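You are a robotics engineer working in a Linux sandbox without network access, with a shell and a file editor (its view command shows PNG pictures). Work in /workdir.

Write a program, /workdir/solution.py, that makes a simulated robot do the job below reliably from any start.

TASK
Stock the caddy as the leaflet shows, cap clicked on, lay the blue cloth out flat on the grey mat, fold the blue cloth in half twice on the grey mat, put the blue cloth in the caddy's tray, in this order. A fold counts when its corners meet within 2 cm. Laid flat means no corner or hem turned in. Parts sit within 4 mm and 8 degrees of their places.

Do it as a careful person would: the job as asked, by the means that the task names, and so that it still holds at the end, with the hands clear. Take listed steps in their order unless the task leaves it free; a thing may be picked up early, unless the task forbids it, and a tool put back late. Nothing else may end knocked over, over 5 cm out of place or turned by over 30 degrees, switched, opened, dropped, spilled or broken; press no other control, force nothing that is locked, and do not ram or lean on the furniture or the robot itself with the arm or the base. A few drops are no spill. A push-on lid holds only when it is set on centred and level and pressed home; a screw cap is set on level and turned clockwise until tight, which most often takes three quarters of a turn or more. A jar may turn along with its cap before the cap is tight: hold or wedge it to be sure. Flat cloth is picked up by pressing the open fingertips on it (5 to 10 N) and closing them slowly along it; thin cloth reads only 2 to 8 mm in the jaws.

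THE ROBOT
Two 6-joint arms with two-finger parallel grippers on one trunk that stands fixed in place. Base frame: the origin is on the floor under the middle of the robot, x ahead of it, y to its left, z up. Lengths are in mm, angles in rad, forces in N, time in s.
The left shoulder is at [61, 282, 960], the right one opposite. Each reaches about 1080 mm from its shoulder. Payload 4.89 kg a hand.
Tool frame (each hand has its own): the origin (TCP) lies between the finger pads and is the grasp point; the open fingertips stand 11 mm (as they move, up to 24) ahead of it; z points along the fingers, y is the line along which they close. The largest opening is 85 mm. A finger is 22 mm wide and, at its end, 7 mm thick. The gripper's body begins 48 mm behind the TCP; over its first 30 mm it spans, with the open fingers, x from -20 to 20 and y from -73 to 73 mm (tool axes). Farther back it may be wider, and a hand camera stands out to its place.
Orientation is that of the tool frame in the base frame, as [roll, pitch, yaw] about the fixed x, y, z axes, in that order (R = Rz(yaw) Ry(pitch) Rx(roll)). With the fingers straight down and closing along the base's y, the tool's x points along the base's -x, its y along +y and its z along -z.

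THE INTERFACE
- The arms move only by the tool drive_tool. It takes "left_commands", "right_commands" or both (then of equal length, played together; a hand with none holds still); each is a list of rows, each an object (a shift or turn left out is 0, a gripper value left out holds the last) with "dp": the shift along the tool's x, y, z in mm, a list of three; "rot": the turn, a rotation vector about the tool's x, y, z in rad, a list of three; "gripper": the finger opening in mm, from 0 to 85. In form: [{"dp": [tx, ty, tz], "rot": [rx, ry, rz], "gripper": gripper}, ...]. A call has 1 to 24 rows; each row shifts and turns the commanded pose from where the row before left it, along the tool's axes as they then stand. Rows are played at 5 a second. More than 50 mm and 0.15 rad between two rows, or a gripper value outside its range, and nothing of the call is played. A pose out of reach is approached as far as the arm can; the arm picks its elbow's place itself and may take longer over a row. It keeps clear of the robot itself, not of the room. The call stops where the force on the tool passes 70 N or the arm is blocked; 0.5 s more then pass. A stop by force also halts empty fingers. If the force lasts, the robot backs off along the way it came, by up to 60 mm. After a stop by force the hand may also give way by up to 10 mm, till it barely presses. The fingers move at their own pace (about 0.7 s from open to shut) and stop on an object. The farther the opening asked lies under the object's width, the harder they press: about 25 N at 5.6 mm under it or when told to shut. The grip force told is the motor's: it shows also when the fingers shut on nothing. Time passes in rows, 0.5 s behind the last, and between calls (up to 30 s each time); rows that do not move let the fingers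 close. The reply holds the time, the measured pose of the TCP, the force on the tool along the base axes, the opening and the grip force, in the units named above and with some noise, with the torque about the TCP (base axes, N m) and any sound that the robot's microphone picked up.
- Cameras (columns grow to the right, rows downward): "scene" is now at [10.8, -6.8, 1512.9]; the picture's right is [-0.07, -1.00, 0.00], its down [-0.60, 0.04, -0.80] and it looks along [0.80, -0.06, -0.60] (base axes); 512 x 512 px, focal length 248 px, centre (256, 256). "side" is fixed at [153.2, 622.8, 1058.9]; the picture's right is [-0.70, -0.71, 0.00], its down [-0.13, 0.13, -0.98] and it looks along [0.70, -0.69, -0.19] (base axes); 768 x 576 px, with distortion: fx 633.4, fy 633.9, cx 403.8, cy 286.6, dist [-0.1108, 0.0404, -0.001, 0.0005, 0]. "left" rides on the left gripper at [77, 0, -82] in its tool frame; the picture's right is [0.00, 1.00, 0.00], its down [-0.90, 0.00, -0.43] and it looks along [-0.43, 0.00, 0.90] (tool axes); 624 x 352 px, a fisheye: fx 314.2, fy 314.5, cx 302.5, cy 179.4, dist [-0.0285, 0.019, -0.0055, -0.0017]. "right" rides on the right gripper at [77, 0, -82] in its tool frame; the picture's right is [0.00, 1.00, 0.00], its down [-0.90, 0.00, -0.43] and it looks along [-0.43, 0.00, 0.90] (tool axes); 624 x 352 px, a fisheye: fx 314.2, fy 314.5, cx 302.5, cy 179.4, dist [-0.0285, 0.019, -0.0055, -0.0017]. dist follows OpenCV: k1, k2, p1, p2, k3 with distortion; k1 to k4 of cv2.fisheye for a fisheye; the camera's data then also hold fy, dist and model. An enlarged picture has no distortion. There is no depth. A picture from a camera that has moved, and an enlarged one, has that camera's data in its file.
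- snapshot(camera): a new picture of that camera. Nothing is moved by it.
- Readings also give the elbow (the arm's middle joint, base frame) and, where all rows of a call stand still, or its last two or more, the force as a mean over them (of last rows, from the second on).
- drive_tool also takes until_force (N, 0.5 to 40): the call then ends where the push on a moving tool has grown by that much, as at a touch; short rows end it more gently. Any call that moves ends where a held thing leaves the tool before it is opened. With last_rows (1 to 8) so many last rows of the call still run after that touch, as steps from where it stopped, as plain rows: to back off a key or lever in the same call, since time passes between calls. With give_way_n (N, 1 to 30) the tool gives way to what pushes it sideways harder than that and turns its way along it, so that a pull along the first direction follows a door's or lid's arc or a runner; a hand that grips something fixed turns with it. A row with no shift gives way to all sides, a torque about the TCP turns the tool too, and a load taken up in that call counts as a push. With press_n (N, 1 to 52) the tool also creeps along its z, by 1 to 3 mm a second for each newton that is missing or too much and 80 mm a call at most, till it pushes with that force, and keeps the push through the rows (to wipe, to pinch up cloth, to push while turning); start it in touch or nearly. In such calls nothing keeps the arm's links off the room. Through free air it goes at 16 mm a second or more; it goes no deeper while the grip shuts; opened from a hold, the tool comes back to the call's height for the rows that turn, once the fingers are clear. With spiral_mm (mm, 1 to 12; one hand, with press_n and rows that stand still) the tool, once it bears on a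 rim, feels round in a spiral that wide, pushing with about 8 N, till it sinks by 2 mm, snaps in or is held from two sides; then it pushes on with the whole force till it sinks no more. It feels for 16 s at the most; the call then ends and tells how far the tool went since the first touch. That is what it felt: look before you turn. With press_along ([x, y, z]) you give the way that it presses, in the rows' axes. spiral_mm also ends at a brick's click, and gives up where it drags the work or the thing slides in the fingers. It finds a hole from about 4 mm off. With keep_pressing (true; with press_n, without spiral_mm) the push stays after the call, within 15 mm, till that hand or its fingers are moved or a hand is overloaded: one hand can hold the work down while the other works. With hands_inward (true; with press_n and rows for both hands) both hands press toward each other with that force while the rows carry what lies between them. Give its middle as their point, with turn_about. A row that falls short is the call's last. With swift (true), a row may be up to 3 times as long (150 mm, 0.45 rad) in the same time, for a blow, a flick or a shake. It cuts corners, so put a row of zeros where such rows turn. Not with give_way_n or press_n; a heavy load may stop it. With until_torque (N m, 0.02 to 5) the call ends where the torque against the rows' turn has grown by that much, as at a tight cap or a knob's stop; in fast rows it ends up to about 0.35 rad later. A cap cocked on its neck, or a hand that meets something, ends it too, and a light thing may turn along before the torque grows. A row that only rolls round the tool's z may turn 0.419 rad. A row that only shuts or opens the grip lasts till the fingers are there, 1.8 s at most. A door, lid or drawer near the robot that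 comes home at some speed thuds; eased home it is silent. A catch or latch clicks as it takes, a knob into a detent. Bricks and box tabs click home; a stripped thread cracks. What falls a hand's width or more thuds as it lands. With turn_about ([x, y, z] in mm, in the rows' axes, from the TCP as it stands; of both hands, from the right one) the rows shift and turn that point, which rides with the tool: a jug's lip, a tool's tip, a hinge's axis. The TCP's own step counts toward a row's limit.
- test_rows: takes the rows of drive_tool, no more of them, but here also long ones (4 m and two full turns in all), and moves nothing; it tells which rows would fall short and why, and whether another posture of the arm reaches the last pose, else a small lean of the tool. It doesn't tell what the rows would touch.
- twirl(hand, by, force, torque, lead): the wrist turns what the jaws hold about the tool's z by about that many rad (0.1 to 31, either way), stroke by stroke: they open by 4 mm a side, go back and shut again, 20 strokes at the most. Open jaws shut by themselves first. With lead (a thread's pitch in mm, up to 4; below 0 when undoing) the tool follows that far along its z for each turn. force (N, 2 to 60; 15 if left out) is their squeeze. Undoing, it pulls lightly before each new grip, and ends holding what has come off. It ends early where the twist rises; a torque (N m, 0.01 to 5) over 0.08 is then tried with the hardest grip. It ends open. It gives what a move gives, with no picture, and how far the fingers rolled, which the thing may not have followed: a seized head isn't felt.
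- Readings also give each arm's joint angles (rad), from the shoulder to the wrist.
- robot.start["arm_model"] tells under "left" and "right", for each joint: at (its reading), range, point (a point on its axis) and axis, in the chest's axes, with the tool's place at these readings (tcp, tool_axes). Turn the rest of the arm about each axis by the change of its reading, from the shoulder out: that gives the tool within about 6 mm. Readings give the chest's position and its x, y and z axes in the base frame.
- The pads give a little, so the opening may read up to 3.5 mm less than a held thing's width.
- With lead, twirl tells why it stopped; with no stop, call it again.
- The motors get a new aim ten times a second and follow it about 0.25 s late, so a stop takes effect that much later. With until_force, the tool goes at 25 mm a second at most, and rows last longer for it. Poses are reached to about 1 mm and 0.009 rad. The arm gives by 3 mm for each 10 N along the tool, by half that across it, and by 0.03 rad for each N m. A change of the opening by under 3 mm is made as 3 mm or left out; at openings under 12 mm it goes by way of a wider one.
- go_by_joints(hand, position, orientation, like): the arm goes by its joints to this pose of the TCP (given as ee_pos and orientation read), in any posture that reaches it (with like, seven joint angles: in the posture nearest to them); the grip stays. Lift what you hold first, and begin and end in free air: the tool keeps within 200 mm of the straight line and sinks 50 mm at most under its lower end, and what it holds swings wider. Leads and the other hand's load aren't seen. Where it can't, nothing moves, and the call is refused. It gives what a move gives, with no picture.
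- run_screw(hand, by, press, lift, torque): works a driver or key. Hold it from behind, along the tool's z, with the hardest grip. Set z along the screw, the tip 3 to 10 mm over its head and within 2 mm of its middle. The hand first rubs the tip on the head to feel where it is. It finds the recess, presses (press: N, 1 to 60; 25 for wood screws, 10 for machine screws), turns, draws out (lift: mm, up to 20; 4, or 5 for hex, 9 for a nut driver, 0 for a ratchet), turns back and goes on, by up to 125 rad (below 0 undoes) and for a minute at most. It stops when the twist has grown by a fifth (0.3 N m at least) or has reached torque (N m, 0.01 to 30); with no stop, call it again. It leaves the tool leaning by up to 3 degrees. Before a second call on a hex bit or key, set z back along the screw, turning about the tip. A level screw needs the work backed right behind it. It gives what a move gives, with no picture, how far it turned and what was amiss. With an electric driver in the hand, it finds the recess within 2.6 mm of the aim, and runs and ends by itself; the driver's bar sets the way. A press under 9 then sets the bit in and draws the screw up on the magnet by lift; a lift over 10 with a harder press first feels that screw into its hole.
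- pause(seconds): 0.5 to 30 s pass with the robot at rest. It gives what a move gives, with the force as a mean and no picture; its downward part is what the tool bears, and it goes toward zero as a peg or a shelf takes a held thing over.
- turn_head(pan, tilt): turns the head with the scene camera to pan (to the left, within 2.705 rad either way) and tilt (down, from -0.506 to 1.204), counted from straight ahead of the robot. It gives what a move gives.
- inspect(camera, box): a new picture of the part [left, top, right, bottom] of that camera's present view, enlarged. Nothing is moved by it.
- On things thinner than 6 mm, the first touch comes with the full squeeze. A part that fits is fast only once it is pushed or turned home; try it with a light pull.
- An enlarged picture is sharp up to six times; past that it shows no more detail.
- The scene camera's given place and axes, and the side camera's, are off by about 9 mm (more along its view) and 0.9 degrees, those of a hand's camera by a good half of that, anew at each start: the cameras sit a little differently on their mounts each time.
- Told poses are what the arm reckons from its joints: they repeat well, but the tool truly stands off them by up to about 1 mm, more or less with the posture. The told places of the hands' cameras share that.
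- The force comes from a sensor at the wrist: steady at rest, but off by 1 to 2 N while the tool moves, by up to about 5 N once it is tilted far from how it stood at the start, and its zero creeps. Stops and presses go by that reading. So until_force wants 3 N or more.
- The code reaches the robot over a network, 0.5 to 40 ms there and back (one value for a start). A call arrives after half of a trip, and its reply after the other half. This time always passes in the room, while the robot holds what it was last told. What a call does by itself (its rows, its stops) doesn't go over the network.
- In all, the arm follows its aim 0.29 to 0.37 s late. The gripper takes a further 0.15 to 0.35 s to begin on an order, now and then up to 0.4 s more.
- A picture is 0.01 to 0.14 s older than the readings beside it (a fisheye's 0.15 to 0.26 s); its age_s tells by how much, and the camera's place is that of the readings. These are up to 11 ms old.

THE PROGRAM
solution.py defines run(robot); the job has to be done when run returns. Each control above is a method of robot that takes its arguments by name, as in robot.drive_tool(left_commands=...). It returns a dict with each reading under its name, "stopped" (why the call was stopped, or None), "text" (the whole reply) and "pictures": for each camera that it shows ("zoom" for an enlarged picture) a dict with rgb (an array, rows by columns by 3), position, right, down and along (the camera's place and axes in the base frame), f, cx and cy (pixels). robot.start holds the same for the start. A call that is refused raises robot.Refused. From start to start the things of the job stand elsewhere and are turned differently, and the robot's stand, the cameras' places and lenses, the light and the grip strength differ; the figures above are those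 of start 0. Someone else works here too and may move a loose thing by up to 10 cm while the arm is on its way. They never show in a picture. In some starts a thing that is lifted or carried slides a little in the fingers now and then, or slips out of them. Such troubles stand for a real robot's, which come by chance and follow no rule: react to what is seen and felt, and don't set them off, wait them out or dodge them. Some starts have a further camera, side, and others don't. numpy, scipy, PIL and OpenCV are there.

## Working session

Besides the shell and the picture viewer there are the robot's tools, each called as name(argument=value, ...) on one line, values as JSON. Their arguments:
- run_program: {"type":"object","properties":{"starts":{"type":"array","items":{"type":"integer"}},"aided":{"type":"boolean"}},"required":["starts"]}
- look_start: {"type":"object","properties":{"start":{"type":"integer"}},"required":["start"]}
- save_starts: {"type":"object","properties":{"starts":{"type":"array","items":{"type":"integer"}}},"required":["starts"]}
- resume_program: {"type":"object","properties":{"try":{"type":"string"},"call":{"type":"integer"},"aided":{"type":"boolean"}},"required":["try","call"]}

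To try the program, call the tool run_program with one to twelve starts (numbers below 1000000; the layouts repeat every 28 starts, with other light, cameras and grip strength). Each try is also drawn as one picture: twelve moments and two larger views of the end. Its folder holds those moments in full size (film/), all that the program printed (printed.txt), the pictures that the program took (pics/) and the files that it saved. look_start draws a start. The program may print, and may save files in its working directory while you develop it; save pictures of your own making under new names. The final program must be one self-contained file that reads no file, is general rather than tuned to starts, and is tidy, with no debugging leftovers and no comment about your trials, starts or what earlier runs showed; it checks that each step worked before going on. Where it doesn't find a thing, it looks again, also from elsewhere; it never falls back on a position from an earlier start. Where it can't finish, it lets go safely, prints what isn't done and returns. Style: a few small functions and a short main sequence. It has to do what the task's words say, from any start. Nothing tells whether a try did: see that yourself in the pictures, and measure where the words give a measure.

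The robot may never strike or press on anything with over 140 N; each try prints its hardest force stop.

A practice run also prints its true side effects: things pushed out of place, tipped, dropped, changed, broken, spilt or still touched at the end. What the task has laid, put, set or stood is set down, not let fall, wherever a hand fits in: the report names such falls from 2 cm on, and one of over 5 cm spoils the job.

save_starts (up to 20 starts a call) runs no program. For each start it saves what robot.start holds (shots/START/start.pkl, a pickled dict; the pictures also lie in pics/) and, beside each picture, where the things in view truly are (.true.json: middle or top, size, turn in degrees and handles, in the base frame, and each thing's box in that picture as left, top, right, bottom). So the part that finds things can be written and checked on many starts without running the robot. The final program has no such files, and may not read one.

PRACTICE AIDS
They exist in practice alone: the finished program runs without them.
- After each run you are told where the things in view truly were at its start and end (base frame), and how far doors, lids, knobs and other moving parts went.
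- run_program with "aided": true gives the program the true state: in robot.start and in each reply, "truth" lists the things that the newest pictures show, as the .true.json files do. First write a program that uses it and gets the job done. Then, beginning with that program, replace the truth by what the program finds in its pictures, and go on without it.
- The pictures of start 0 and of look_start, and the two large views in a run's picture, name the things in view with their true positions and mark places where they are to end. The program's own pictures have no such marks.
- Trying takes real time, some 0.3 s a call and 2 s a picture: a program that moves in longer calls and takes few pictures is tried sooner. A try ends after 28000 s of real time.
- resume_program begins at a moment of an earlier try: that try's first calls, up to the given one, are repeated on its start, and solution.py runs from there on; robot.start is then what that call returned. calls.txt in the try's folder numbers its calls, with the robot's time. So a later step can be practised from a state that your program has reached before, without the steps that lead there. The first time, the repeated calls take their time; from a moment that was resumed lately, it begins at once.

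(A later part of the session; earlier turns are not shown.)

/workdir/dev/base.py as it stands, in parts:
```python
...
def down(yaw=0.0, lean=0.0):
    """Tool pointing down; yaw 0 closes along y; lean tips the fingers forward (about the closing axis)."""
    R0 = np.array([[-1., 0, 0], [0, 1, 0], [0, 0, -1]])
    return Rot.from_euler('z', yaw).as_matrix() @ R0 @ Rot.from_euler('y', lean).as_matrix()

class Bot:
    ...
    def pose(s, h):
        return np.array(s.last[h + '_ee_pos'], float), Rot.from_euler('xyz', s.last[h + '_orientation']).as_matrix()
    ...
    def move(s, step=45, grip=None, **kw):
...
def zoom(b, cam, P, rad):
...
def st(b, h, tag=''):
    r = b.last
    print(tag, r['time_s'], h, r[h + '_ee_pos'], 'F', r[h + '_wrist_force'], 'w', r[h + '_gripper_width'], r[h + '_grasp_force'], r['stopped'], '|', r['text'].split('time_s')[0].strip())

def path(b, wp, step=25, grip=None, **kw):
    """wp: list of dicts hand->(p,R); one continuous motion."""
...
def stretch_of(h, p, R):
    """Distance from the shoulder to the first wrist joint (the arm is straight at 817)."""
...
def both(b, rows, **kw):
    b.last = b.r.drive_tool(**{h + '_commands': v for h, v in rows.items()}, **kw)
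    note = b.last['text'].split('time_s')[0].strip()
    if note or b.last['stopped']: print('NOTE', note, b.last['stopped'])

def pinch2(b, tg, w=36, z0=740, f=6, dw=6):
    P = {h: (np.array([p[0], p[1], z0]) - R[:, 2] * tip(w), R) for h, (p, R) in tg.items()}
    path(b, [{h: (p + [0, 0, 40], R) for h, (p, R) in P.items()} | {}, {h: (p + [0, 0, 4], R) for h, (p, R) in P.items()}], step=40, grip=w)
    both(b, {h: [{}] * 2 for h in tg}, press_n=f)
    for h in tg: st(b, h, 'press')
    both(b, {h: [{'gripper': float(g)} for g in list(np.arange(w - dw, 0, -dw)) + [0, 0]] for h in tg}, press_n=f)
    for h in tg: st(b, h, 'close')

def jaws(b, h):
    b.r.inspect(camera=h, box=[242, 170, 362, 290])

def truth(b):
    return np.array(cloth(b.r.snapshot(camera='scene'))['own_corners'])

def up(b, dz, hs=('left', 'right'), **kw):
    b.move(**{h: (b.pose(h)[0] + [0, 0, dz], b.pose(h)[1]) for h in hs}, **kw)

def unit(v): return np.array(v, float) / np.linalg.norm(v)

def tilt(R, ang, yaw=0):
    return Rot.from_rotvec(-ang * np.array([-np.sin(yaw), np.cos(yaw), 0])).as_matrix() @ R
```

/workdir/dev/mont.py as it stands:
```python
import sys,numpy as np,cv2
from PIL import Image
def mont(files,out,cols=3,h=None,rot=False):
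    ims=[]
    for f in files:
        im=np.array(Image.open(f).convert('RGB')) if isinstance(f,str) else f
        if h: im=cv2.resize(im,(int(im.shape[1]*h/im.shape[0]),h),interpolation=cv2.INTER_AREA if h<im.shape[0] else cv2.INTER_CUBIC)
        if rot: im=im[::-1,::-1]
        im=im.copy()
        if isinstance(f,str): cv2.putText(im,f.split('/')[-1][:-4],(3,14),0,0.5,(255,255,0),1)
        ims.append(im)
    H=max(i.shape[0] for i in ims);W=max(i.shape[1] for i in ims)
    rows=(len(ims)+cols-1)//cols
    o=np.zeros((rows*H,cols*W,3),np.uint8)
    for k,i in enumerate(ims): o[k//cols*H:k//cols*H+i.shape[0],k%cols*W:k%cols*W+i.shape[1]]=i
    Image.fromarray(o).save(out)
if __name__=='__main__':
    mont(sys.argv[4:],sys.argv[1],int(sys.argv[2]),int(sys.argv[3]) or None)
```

resume_program(try="007_start0", call=58, aided=true)

```text
start 0: the program ran to its end; ended at 85 s after 20 calls; force stops 0; side effects: cc cloth is still touched; picture: runs/008_start0/film.png
truly, at the start (base frame, mm): screen cleaner middle [870.0, 331.0, 786.0], turned -112.0 degrees; dust blower middle [939.0, 270.0, 796.0], turned -98.0 degrees; lens brush middle [836.0, 212.0, 787.0], turned -99.0 degrees; swab tube middle [947.0, 328.0, 781.0], turned -90.0 degrees; sprayer cap middle [975.0, 194.0, 753.0], turned -81.0 degrees; blue cloth middle [756.0, 256.0, 757.0], its own corners [[801.0, 354.0, 741.0], [755.0, 279.0, 741.0], [644.0, 172.0, 741.0], [820.0, 243.0, 741.0]], 21% lying open; grey mat top [825.0, -50.0, 740.0], turned -90.0 degrees; caddy's tray top [775.0, -372.0, 744.0], turned -90.0 degrees; screen care caddy middle [800.0, -372.0, 753.0], turned -90.0 degrees
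truly, at the end (base frame, mm): screen cleaner middle [870.0, 331.0, 786.0], turned -112.0 degrees; dust blower middle [939.0, 270.0, 796.0], turned -98.0 degrees; lens brush middle [836.0, 212.0, 787.0], turned -99.0 degrees; swab tube middle [947.0, 328.0, 781.0], turned -90.0 degrees; sprayer cap middle [975.0, 194.0, 753.0], turned -81.0 degrees; blue cloth middle [739.0, -46.0, 949.0], its own corners [[739.0, -193.0, 1076.0], [767.0, -160.0, 811.0], [724.0, 104.0, 813.0], [741.0, 91.0, 1076.0]], 12% lying open; grey mat top [825.0, -50.0, 740.0], turned -90.0 degrees; caddy's tray top [775.0, -372.0, 744.0], turned -90.0 degrees; screen care caddy middle [800.0, -372.0, 753.0], turned -90.0 degrees
   cloth [[687.0, -247.0, 741.0], [824.0, -64.0, 748.0], [669.0, 151.0, 751.0], [870.0, -26.0, 741.0]] 764.0 0.54
   cloth [[687.0, -247.0, 741.0], [824.0, -64.0, 748.0], [669.0, 151.0, 751.0], [870.0, -26.0, 741.0]] 764.0 0.54
[0.63778167 0.77021721] [-0.77021721  0.63778167] 0.8791816459725826
press 71.1 left [851.4, -29.9, 764.2] F [0.2, 0.0, 4.6] w 36.3 0.2 None | 
press 71.1 right [688.9, -227.0, 764.1] F [-0.9, -0.6, 4.7] w 36.3 0.7 None | 
close 79.0 left [851.9, -30.5, 765.5] F [1.4, 0.0, 5.7] w 3.5 5.6 None | 
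close 79.0 right [688.5, -226.9, 765.4] F [-1.6, -0.5, 6.5] w 3.9 3.2 None | 
 85.0 left [741.0, 77.6, 1100.7] F [-0.6, -0.4, -1.0] w 2.7 3.9 None | 
 85.0 right [738.4, -176.8, 1100.1] F [-0.5, 0.0, 0.2] w 2.3 24.9 None | 
   cloth [[739.0, -193.0, 1076.0], [764.0, -161.0, 810.0], [726.0, 104.0, 813.0], [741.0, 91.0, 1076.0]] 1089.0 0.12
   cloth [[739.0, -193.0, 1076.0], [767.0, -160.0, 811.0], [724.0, 104.0, 813.0], [741.0, 91.0, 1076.0]] 1089.0 0.12
```

```bash
cd /workdir; P=runs/008_start0/pics; python3 dev/mont.py view/a.png 4 380 $(ls $P/*.png | grep -v _side | grep -v _scene | tail -7); tail -20 runs/008_start0/calls.txt
```

```text
59 64.2 s drive_tool
60 65.6 s drive_tool
61 66.9 s drive_tool
62 66.9 s snapshot
63 66.9 s snapshot
64 66.9 s inspect
65 68.9 s drive_tool
66 70.1 s drive_tool
67 71.1 s drive_tool
68 79.0 s drive_tool
69 79.0 s inspect
70 79.0 s inspect
71 80.5 s drive_tool
72 83.5 s drive_tool
73 85.0 s pause
74 85.0 s inspect
75 85.1 s inspect
76 85.1 s inspect
77 85.1 s snapshot
78 85.2 s inspect
```

View /workdir/view/a.png

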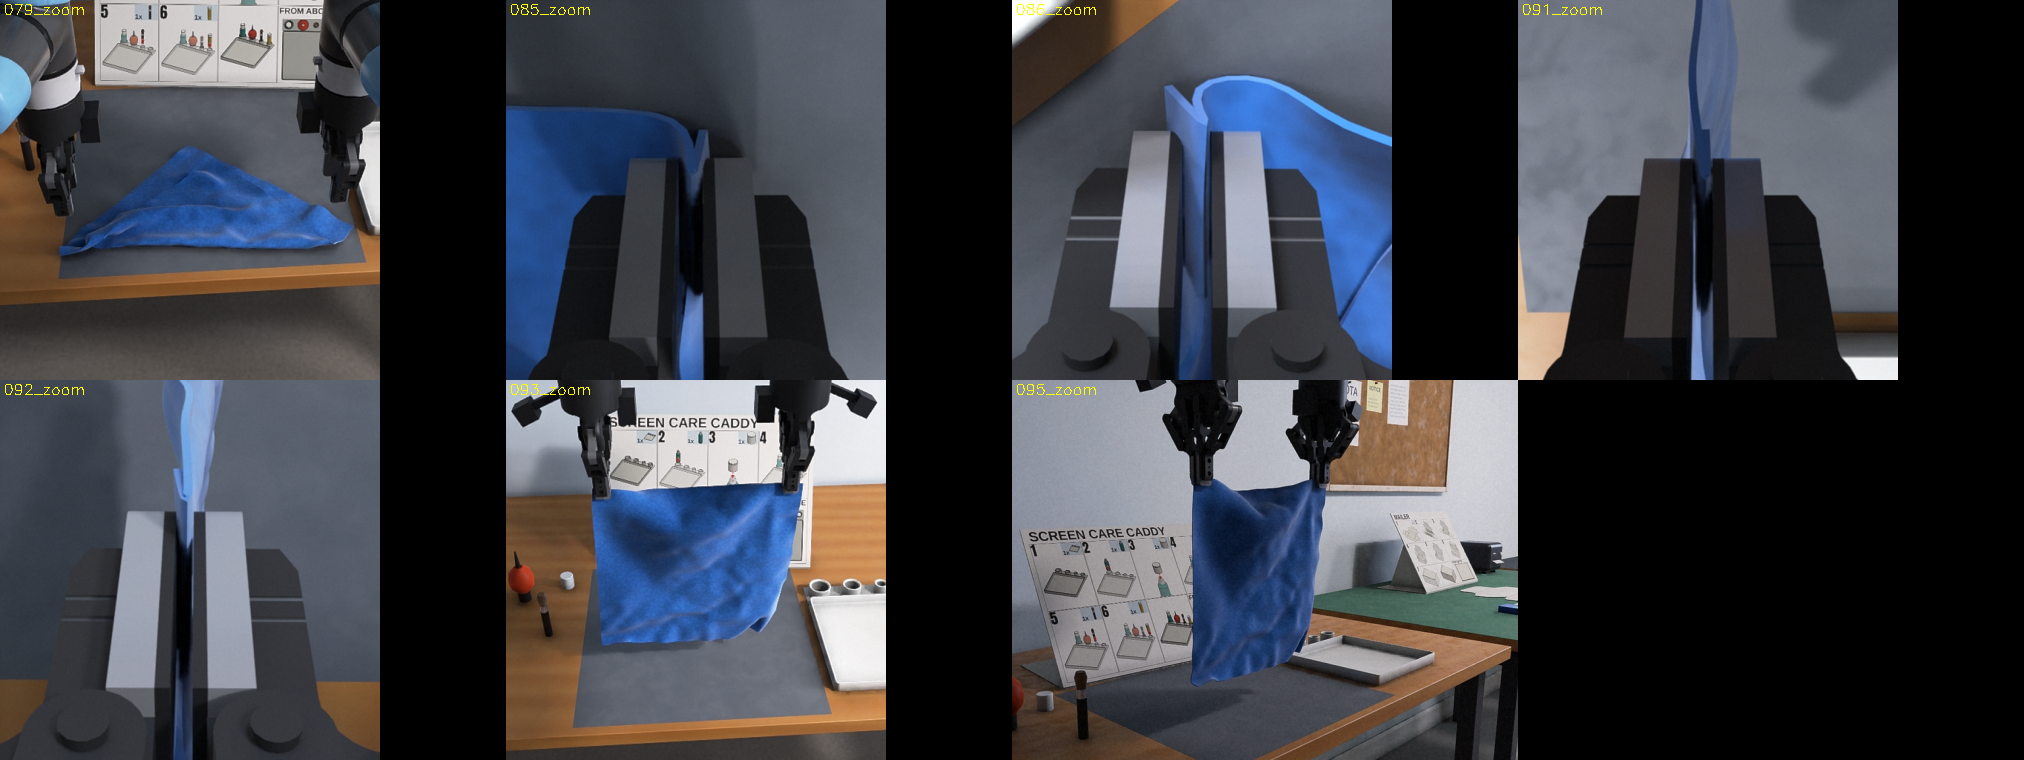

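```bash
cd /workdir; cat > /tmp/e1.py <<'E'
def top(b):
    zoom(b,'scene',[800,-50,740],230)
def run(robot):
    b = Bot(robot)
    both(b,{h:[{'gripper':0}] for h in ('left','right')}); st(b,'left');st(b,'right')
    RR=down(np.pi/2); RL=down(-np.pi/2)
    L=lambda x,z,l=0,d=258:{'left':([x,-50+d/2,z],tilt(RL,l)),'right':([x,-50-d/2,z],tilt(RR,l))}
    path(b,[L(640,1080),L(650,1030),L(760,900,0.2),L(880,790,0.3),L(925,768,0.3)],step=25)
    st(b,'left');st(b,'right')
    top(b)
    both(b,{h:[{'gripper':36}] for h in ('left','right')})
    jaws(b,'left');jaws(b,'right')
    up(b,60)
    b.move(left=([750,250,950],RL),right=([750,-350,950],RR))
    top(b)
    zoom(b,'side',[800,-50,740],200)
    c=truth(b)[:,:2]
    # crease along y
    c=c[np.argsort(c[:,1])]
    mr,ml=c[:2].mean(0),c[2:].mean(0); e=unit(ml-mr)
    a=np.arctan2(e[1],e[0]); RL=down(a-np.pi); RR=down(a)
    pl=ml-e*16; pr=mr+e*16
    b.move(left=([*pl,860],RL),right=([*pr,860],RR))
    pinch2(b,{'left':(pl,RL),'right':(pr,RR)},w=30,dw=8)
    both(b,{h:[{'gripper':0}] for h in ('left','right')}); st(b,'left');st(b,'right')
    jaws(b,'left');jaws(b,'right')
    up(b,140,step=20)
    zoom(b,'side',[800,-50,800],200)
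    d=np.linalg.norm(pl-pr); x0=(pl[0]+pr[0])/2
    RR=down(np.pi/2); RL=down(-np.pi/2)
    path(b,[L(x0+30,905,0,d),L(x0,875,0,d),L(x0-100,785,0,d),L(x0-125,767,0,d)],step=15)
    both(b,{h:[{'gripper':30}] for h in ('left','right')})
    up(b,60)
    b.move(left=([750,250,950],RL),right=([750,-350,950],RR))
    top(b)
    zoom(b,'side',[800,-50,740],200)
E
cat dev/base.py /tmp/e1.py > solution.py
```

```text
(no output)
```

resume_program(try="008_start0", call=78, aided=true)

```text
start 0: the program ran to its end; ended at 116 s after 29 calls; force stops 0; side effects: none; picture: runs/009_start0/film.png
truly, at the start (base frame, mm): screen cleaner middle [870.0, 331.0, 786.0], turned -112.0 degrees; dust blower middle [939.0, 270.0, 796.0], turned -98.0 degrees; lens brush middle [836.0, 212.0, 787.0], turned -99.0 degrees; swab tube middle [947.0, 328.0, 781.0], turned -90.0 degrees; sprayer cap middle [975.0, 194.0, 753.0], turned -81.0 degrees; blue cloth middle [756.0, 256.0, 757.0], its own corners [[801.0, 354.0, 741.0], [755.0, 279.0, 741.0], [644.0, 172.0, 741.0], [820.0, 243.0, 741.0]], 21% lying open; grey mat top [825.0, -50.0, 740.0], turned -90.0 degrees; caddy's tray top [775.0, -372.0, 744.0], turned -90.0 degrees; screen care caddy middle [800.0, -372.0, 753.0], turned -90.0 degrees
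truly, at the end (base frame, mm): screen cleaner middle [870.0, 331.0, 786.0], turned -112.0 degrees; dust blower middle [939.0, 270.0, 796.0], turned -98.0 degrees; lens brush middle [836.0, 212.0, 787.0], turned -99.0 degrees; swab tube middle [947.0, 328.0, 781.0], turned -90.0 degrees; sprayer cap middle [975.0, 194.0, 753.0], turned -81.0 degrees; blue cloth middle [752.0, -55.0, 743.0], its own corners [[817.0, -202.0, 746.0], [806.0, -183.0, 750.0], [814.0, 95.0, 741.0], [816.0, 88.0, 742.0]], 50% lying open; grey mat top [825.0, -50.0, 740.0], turned -90.0 degrees; caddy's tray top [775.0, -372.0, 744.0], turned -90.0 degrees; screen care caddy middle [800.0, -372.0, 753.0], turned -90.0 degrees
 86.0 left [741.2, 77.5, 1100.8] F [-0.5, -0.1, -1.0] w 2.7 4.6 None | 
 86.0 right [738.5, -177.2, 1100.2] F [-0.2, 0.0, -0.1] w 2.3 25.1 None | 
 92.3 left [926.5, 80.3, 769.9] F [1.5, -1.5, 0.1] w 2.7 4.4 None | 
 92.3 right [924.4, -179.2, 768.7] F [-0.5, 0.6, -0.2] w 2.3 24.6 None | 
   cloth [[933.0, -195.0, 745.0], [673.0, -169.0, 741.0], [671.0, 103.0, 754.0], [934.0, 94.0, 746.0]] 758.0 0.94
   cloth [[941.0, -197.0, 741.0], [673.0, -169.0, 741.0], [670.0, 103.0, 753.0], [948.0, 94.0, 741.0]] 755.0 0.96
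   cloth [[941.0, -197.0, 741.0], [673.0, -169.0, 741.0], [670.0, 103.0, 753.0], [948.0, 94.0, 741.0]] 755.0 0.96
   cloth [[941.0, -197.0, 741.0], [673.0, -169.0, 741.0], [670.0, 103.0, 753.0], [948.0, 94.0, 741.0]] 755.0 0.96
press 101.2 left [809.5, 82.5, 764.9] F [-1.3, 0.4, 6.8] w 30.0 0.5 None | 
press 101.2 right [807.4, -168.0, 764.6] F [-0.7, 0.2, 5.9] w 30.4 0.2 None | 
close 104.3 left [809.5, 82.0, 765.5] F [-0.4, 0.2, 5.6] w 2.3 24.7 None | 
close 104.3 right [807.7, -167.6, 765.1] F [-1.0, 0.0, 6.2] w 2.0 25.0 None | 
 105.1 left [809.5, 82.0, 765.5] F [-0.3, 0.6, 5.6] w 2.3 25.0 None | 
 105.1 right [807.7, -167.6, 765.1] F [-0.7, 0.1, 6.1] w 2.0 25.1 None | 
   cloth [[820.0, -197.0, 753.0], [819.0, -169.0, 753.0], [784.0, 100.0, 751.0], [798.0, 93.0, 750.0]] 890.0 0.1
   cloth [[817.0, -202.0, 746.0], [806.0, -183.0, 750.0], [814.0, 95.0, 741.0], [816.0, 88.0, 742.0]] 754.0 0.5
   cloth [[817.0, -202.0, 746.0], [806.0, -183.0, 750.0], [814.0, 95.0, 741.0], [816.0, 88.0, 742.0]] 754.0 0.5
```

```bash
cd /workdir; P=runs/009_start0/pics; python3 dev/mont.py view/a.png 4 380 $(ls $P/*.png | grep -v _side | grep -v _scene | tail -10); tail -29 runs/009_start0/calls.txt | tr '\n' ';'
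```

```text
79 86.0 s drive_tool;80 91.5 s drive_tool;81 92.3 s drive_tool;82 92.3 s snapshot;83 92.4 s inspect;84 93.8 s drive_tool;85 93.9 s inspect;86 93.9 s inspect;87 95.0 s drive_tool;88 97.2 s drive_tool;89 97.2 s inspect;90 97.2 s snapshot;91 97.2 s inspect;92 97.3 s snapshot;93 99.0 s drive_tool;94 100.2 s drive_tool;95 101.2 s drive_tool;96 104.3 s drive_tool;97 105.1 s drive_tool;98 105.1 s inspect;99 105.2 s inspect;100 107.2 s drive_tool;101 107.3 s inspect;102 111.7 s drive_tool;103 113.1 s drive_tool;104 114.2 s drive_tool;105 115.8 s drive_tool;106 115.8 s inspect;107 115.8 s inspect;
```

View /workdir/view/a.png

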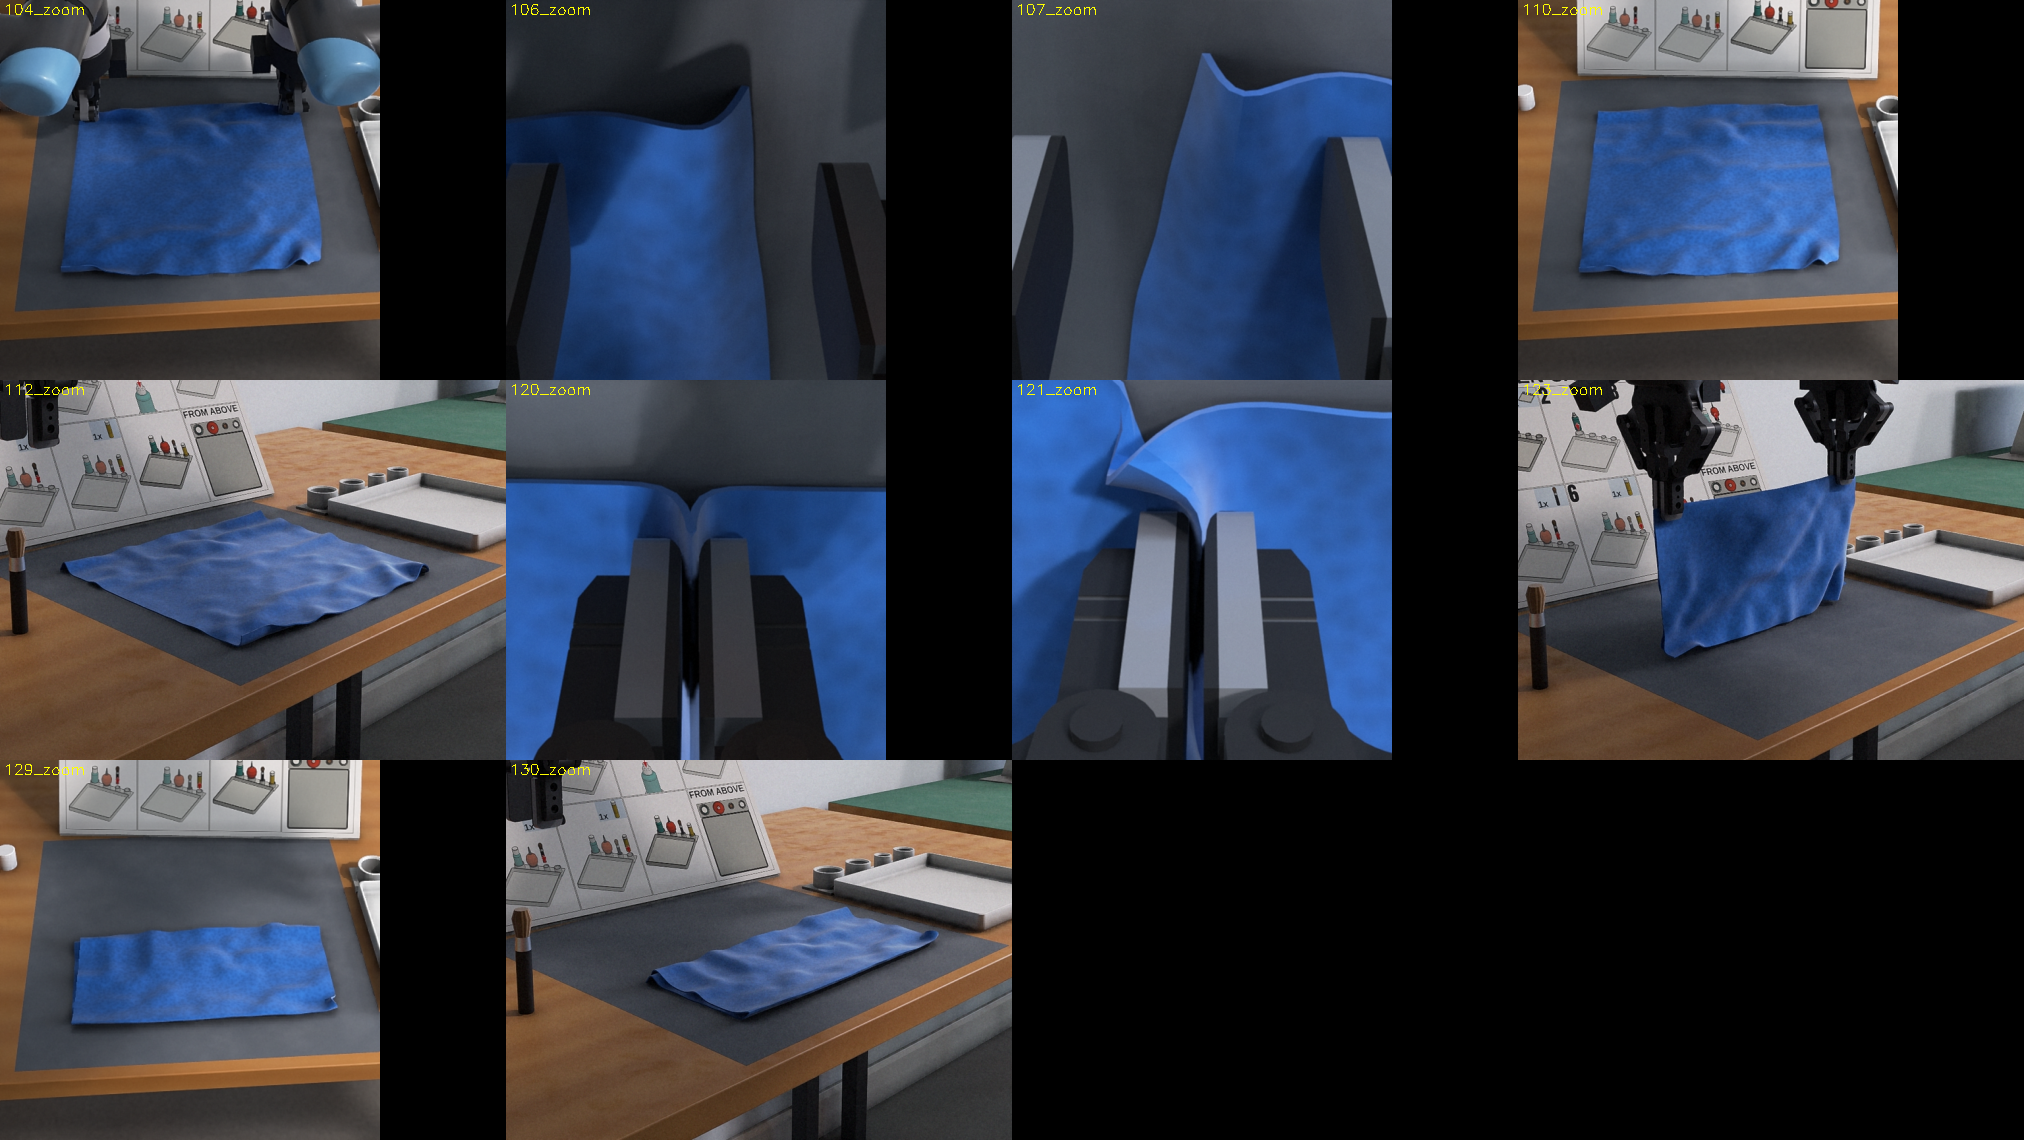

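```bash
cd /workdir; cat > /tmp/e1.py <<'E'
def run(robot):
    b = Bot(robot)
    t=time.time()
    b.move(left=([600,480,1100],down()), right=([600,-480,1100],down()))
    robot.turn_head(pan=-0.05,tilt=0.72)
    robot.snapshot(camera='scene')
    zoom(b,'scene',[825,-50,740],330)
    zoom(b,'scene',[880,280,760],200)
    for h,s in (('right',-1),('left',1)):
        for p,R in (([760,-50,1040],down()),([780,-50+s*60,900],down(-s*np.pi/2)),([780,-50,1000],down(-s*2.6)),([720,-50,900],down(s*0.9,0.3))):
            b.move(**{h:(p,R)}); 
            e=b.pose(h); print(h,p,np.round(e[0]-p,1),np.round(Rot.from_matrix(e[1]@R.T).as_rotvec(),4),round(stretch_of(h,p,R)))
            r=robot.snapshot(camera=h)
            b.last=robot.pause(seconds=0.5)
            e=b.pose(h); print('   later',np.round(e[0]-p,1),np.round(Rot.from_matrix(e[1]@R.T).as_rotvec(),4))
            r=robot.snapshot(camera=h)
        if h=='right':
            b.move(right=([860,-372,980],down())); robot.snapshot(camera=h)
            b.move(right=([908,-345,850],down(np.pi/2))); robot.snapshot(camera=h)
            robot.inspect(camera=h,box=[200,20,410,230])
            b.move(right=([600,-480,1100],down()))
    b.move(left=([850,260,1000],down(0,-0.15))); robot.snapshot(camera='left'); robot.inspect(camera='left',box=[170,0,440,270])
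    b.move(left=([900,380,980],down(-1.2,-0.1))); robot.snapshot(camera='left'); robot.inspect(camera='left',box=[170,0,440,270])
    print(time.time()-t)
E
cat dev/base.py /tmp/e1.py > solution.py
```

```text
(no output)
```

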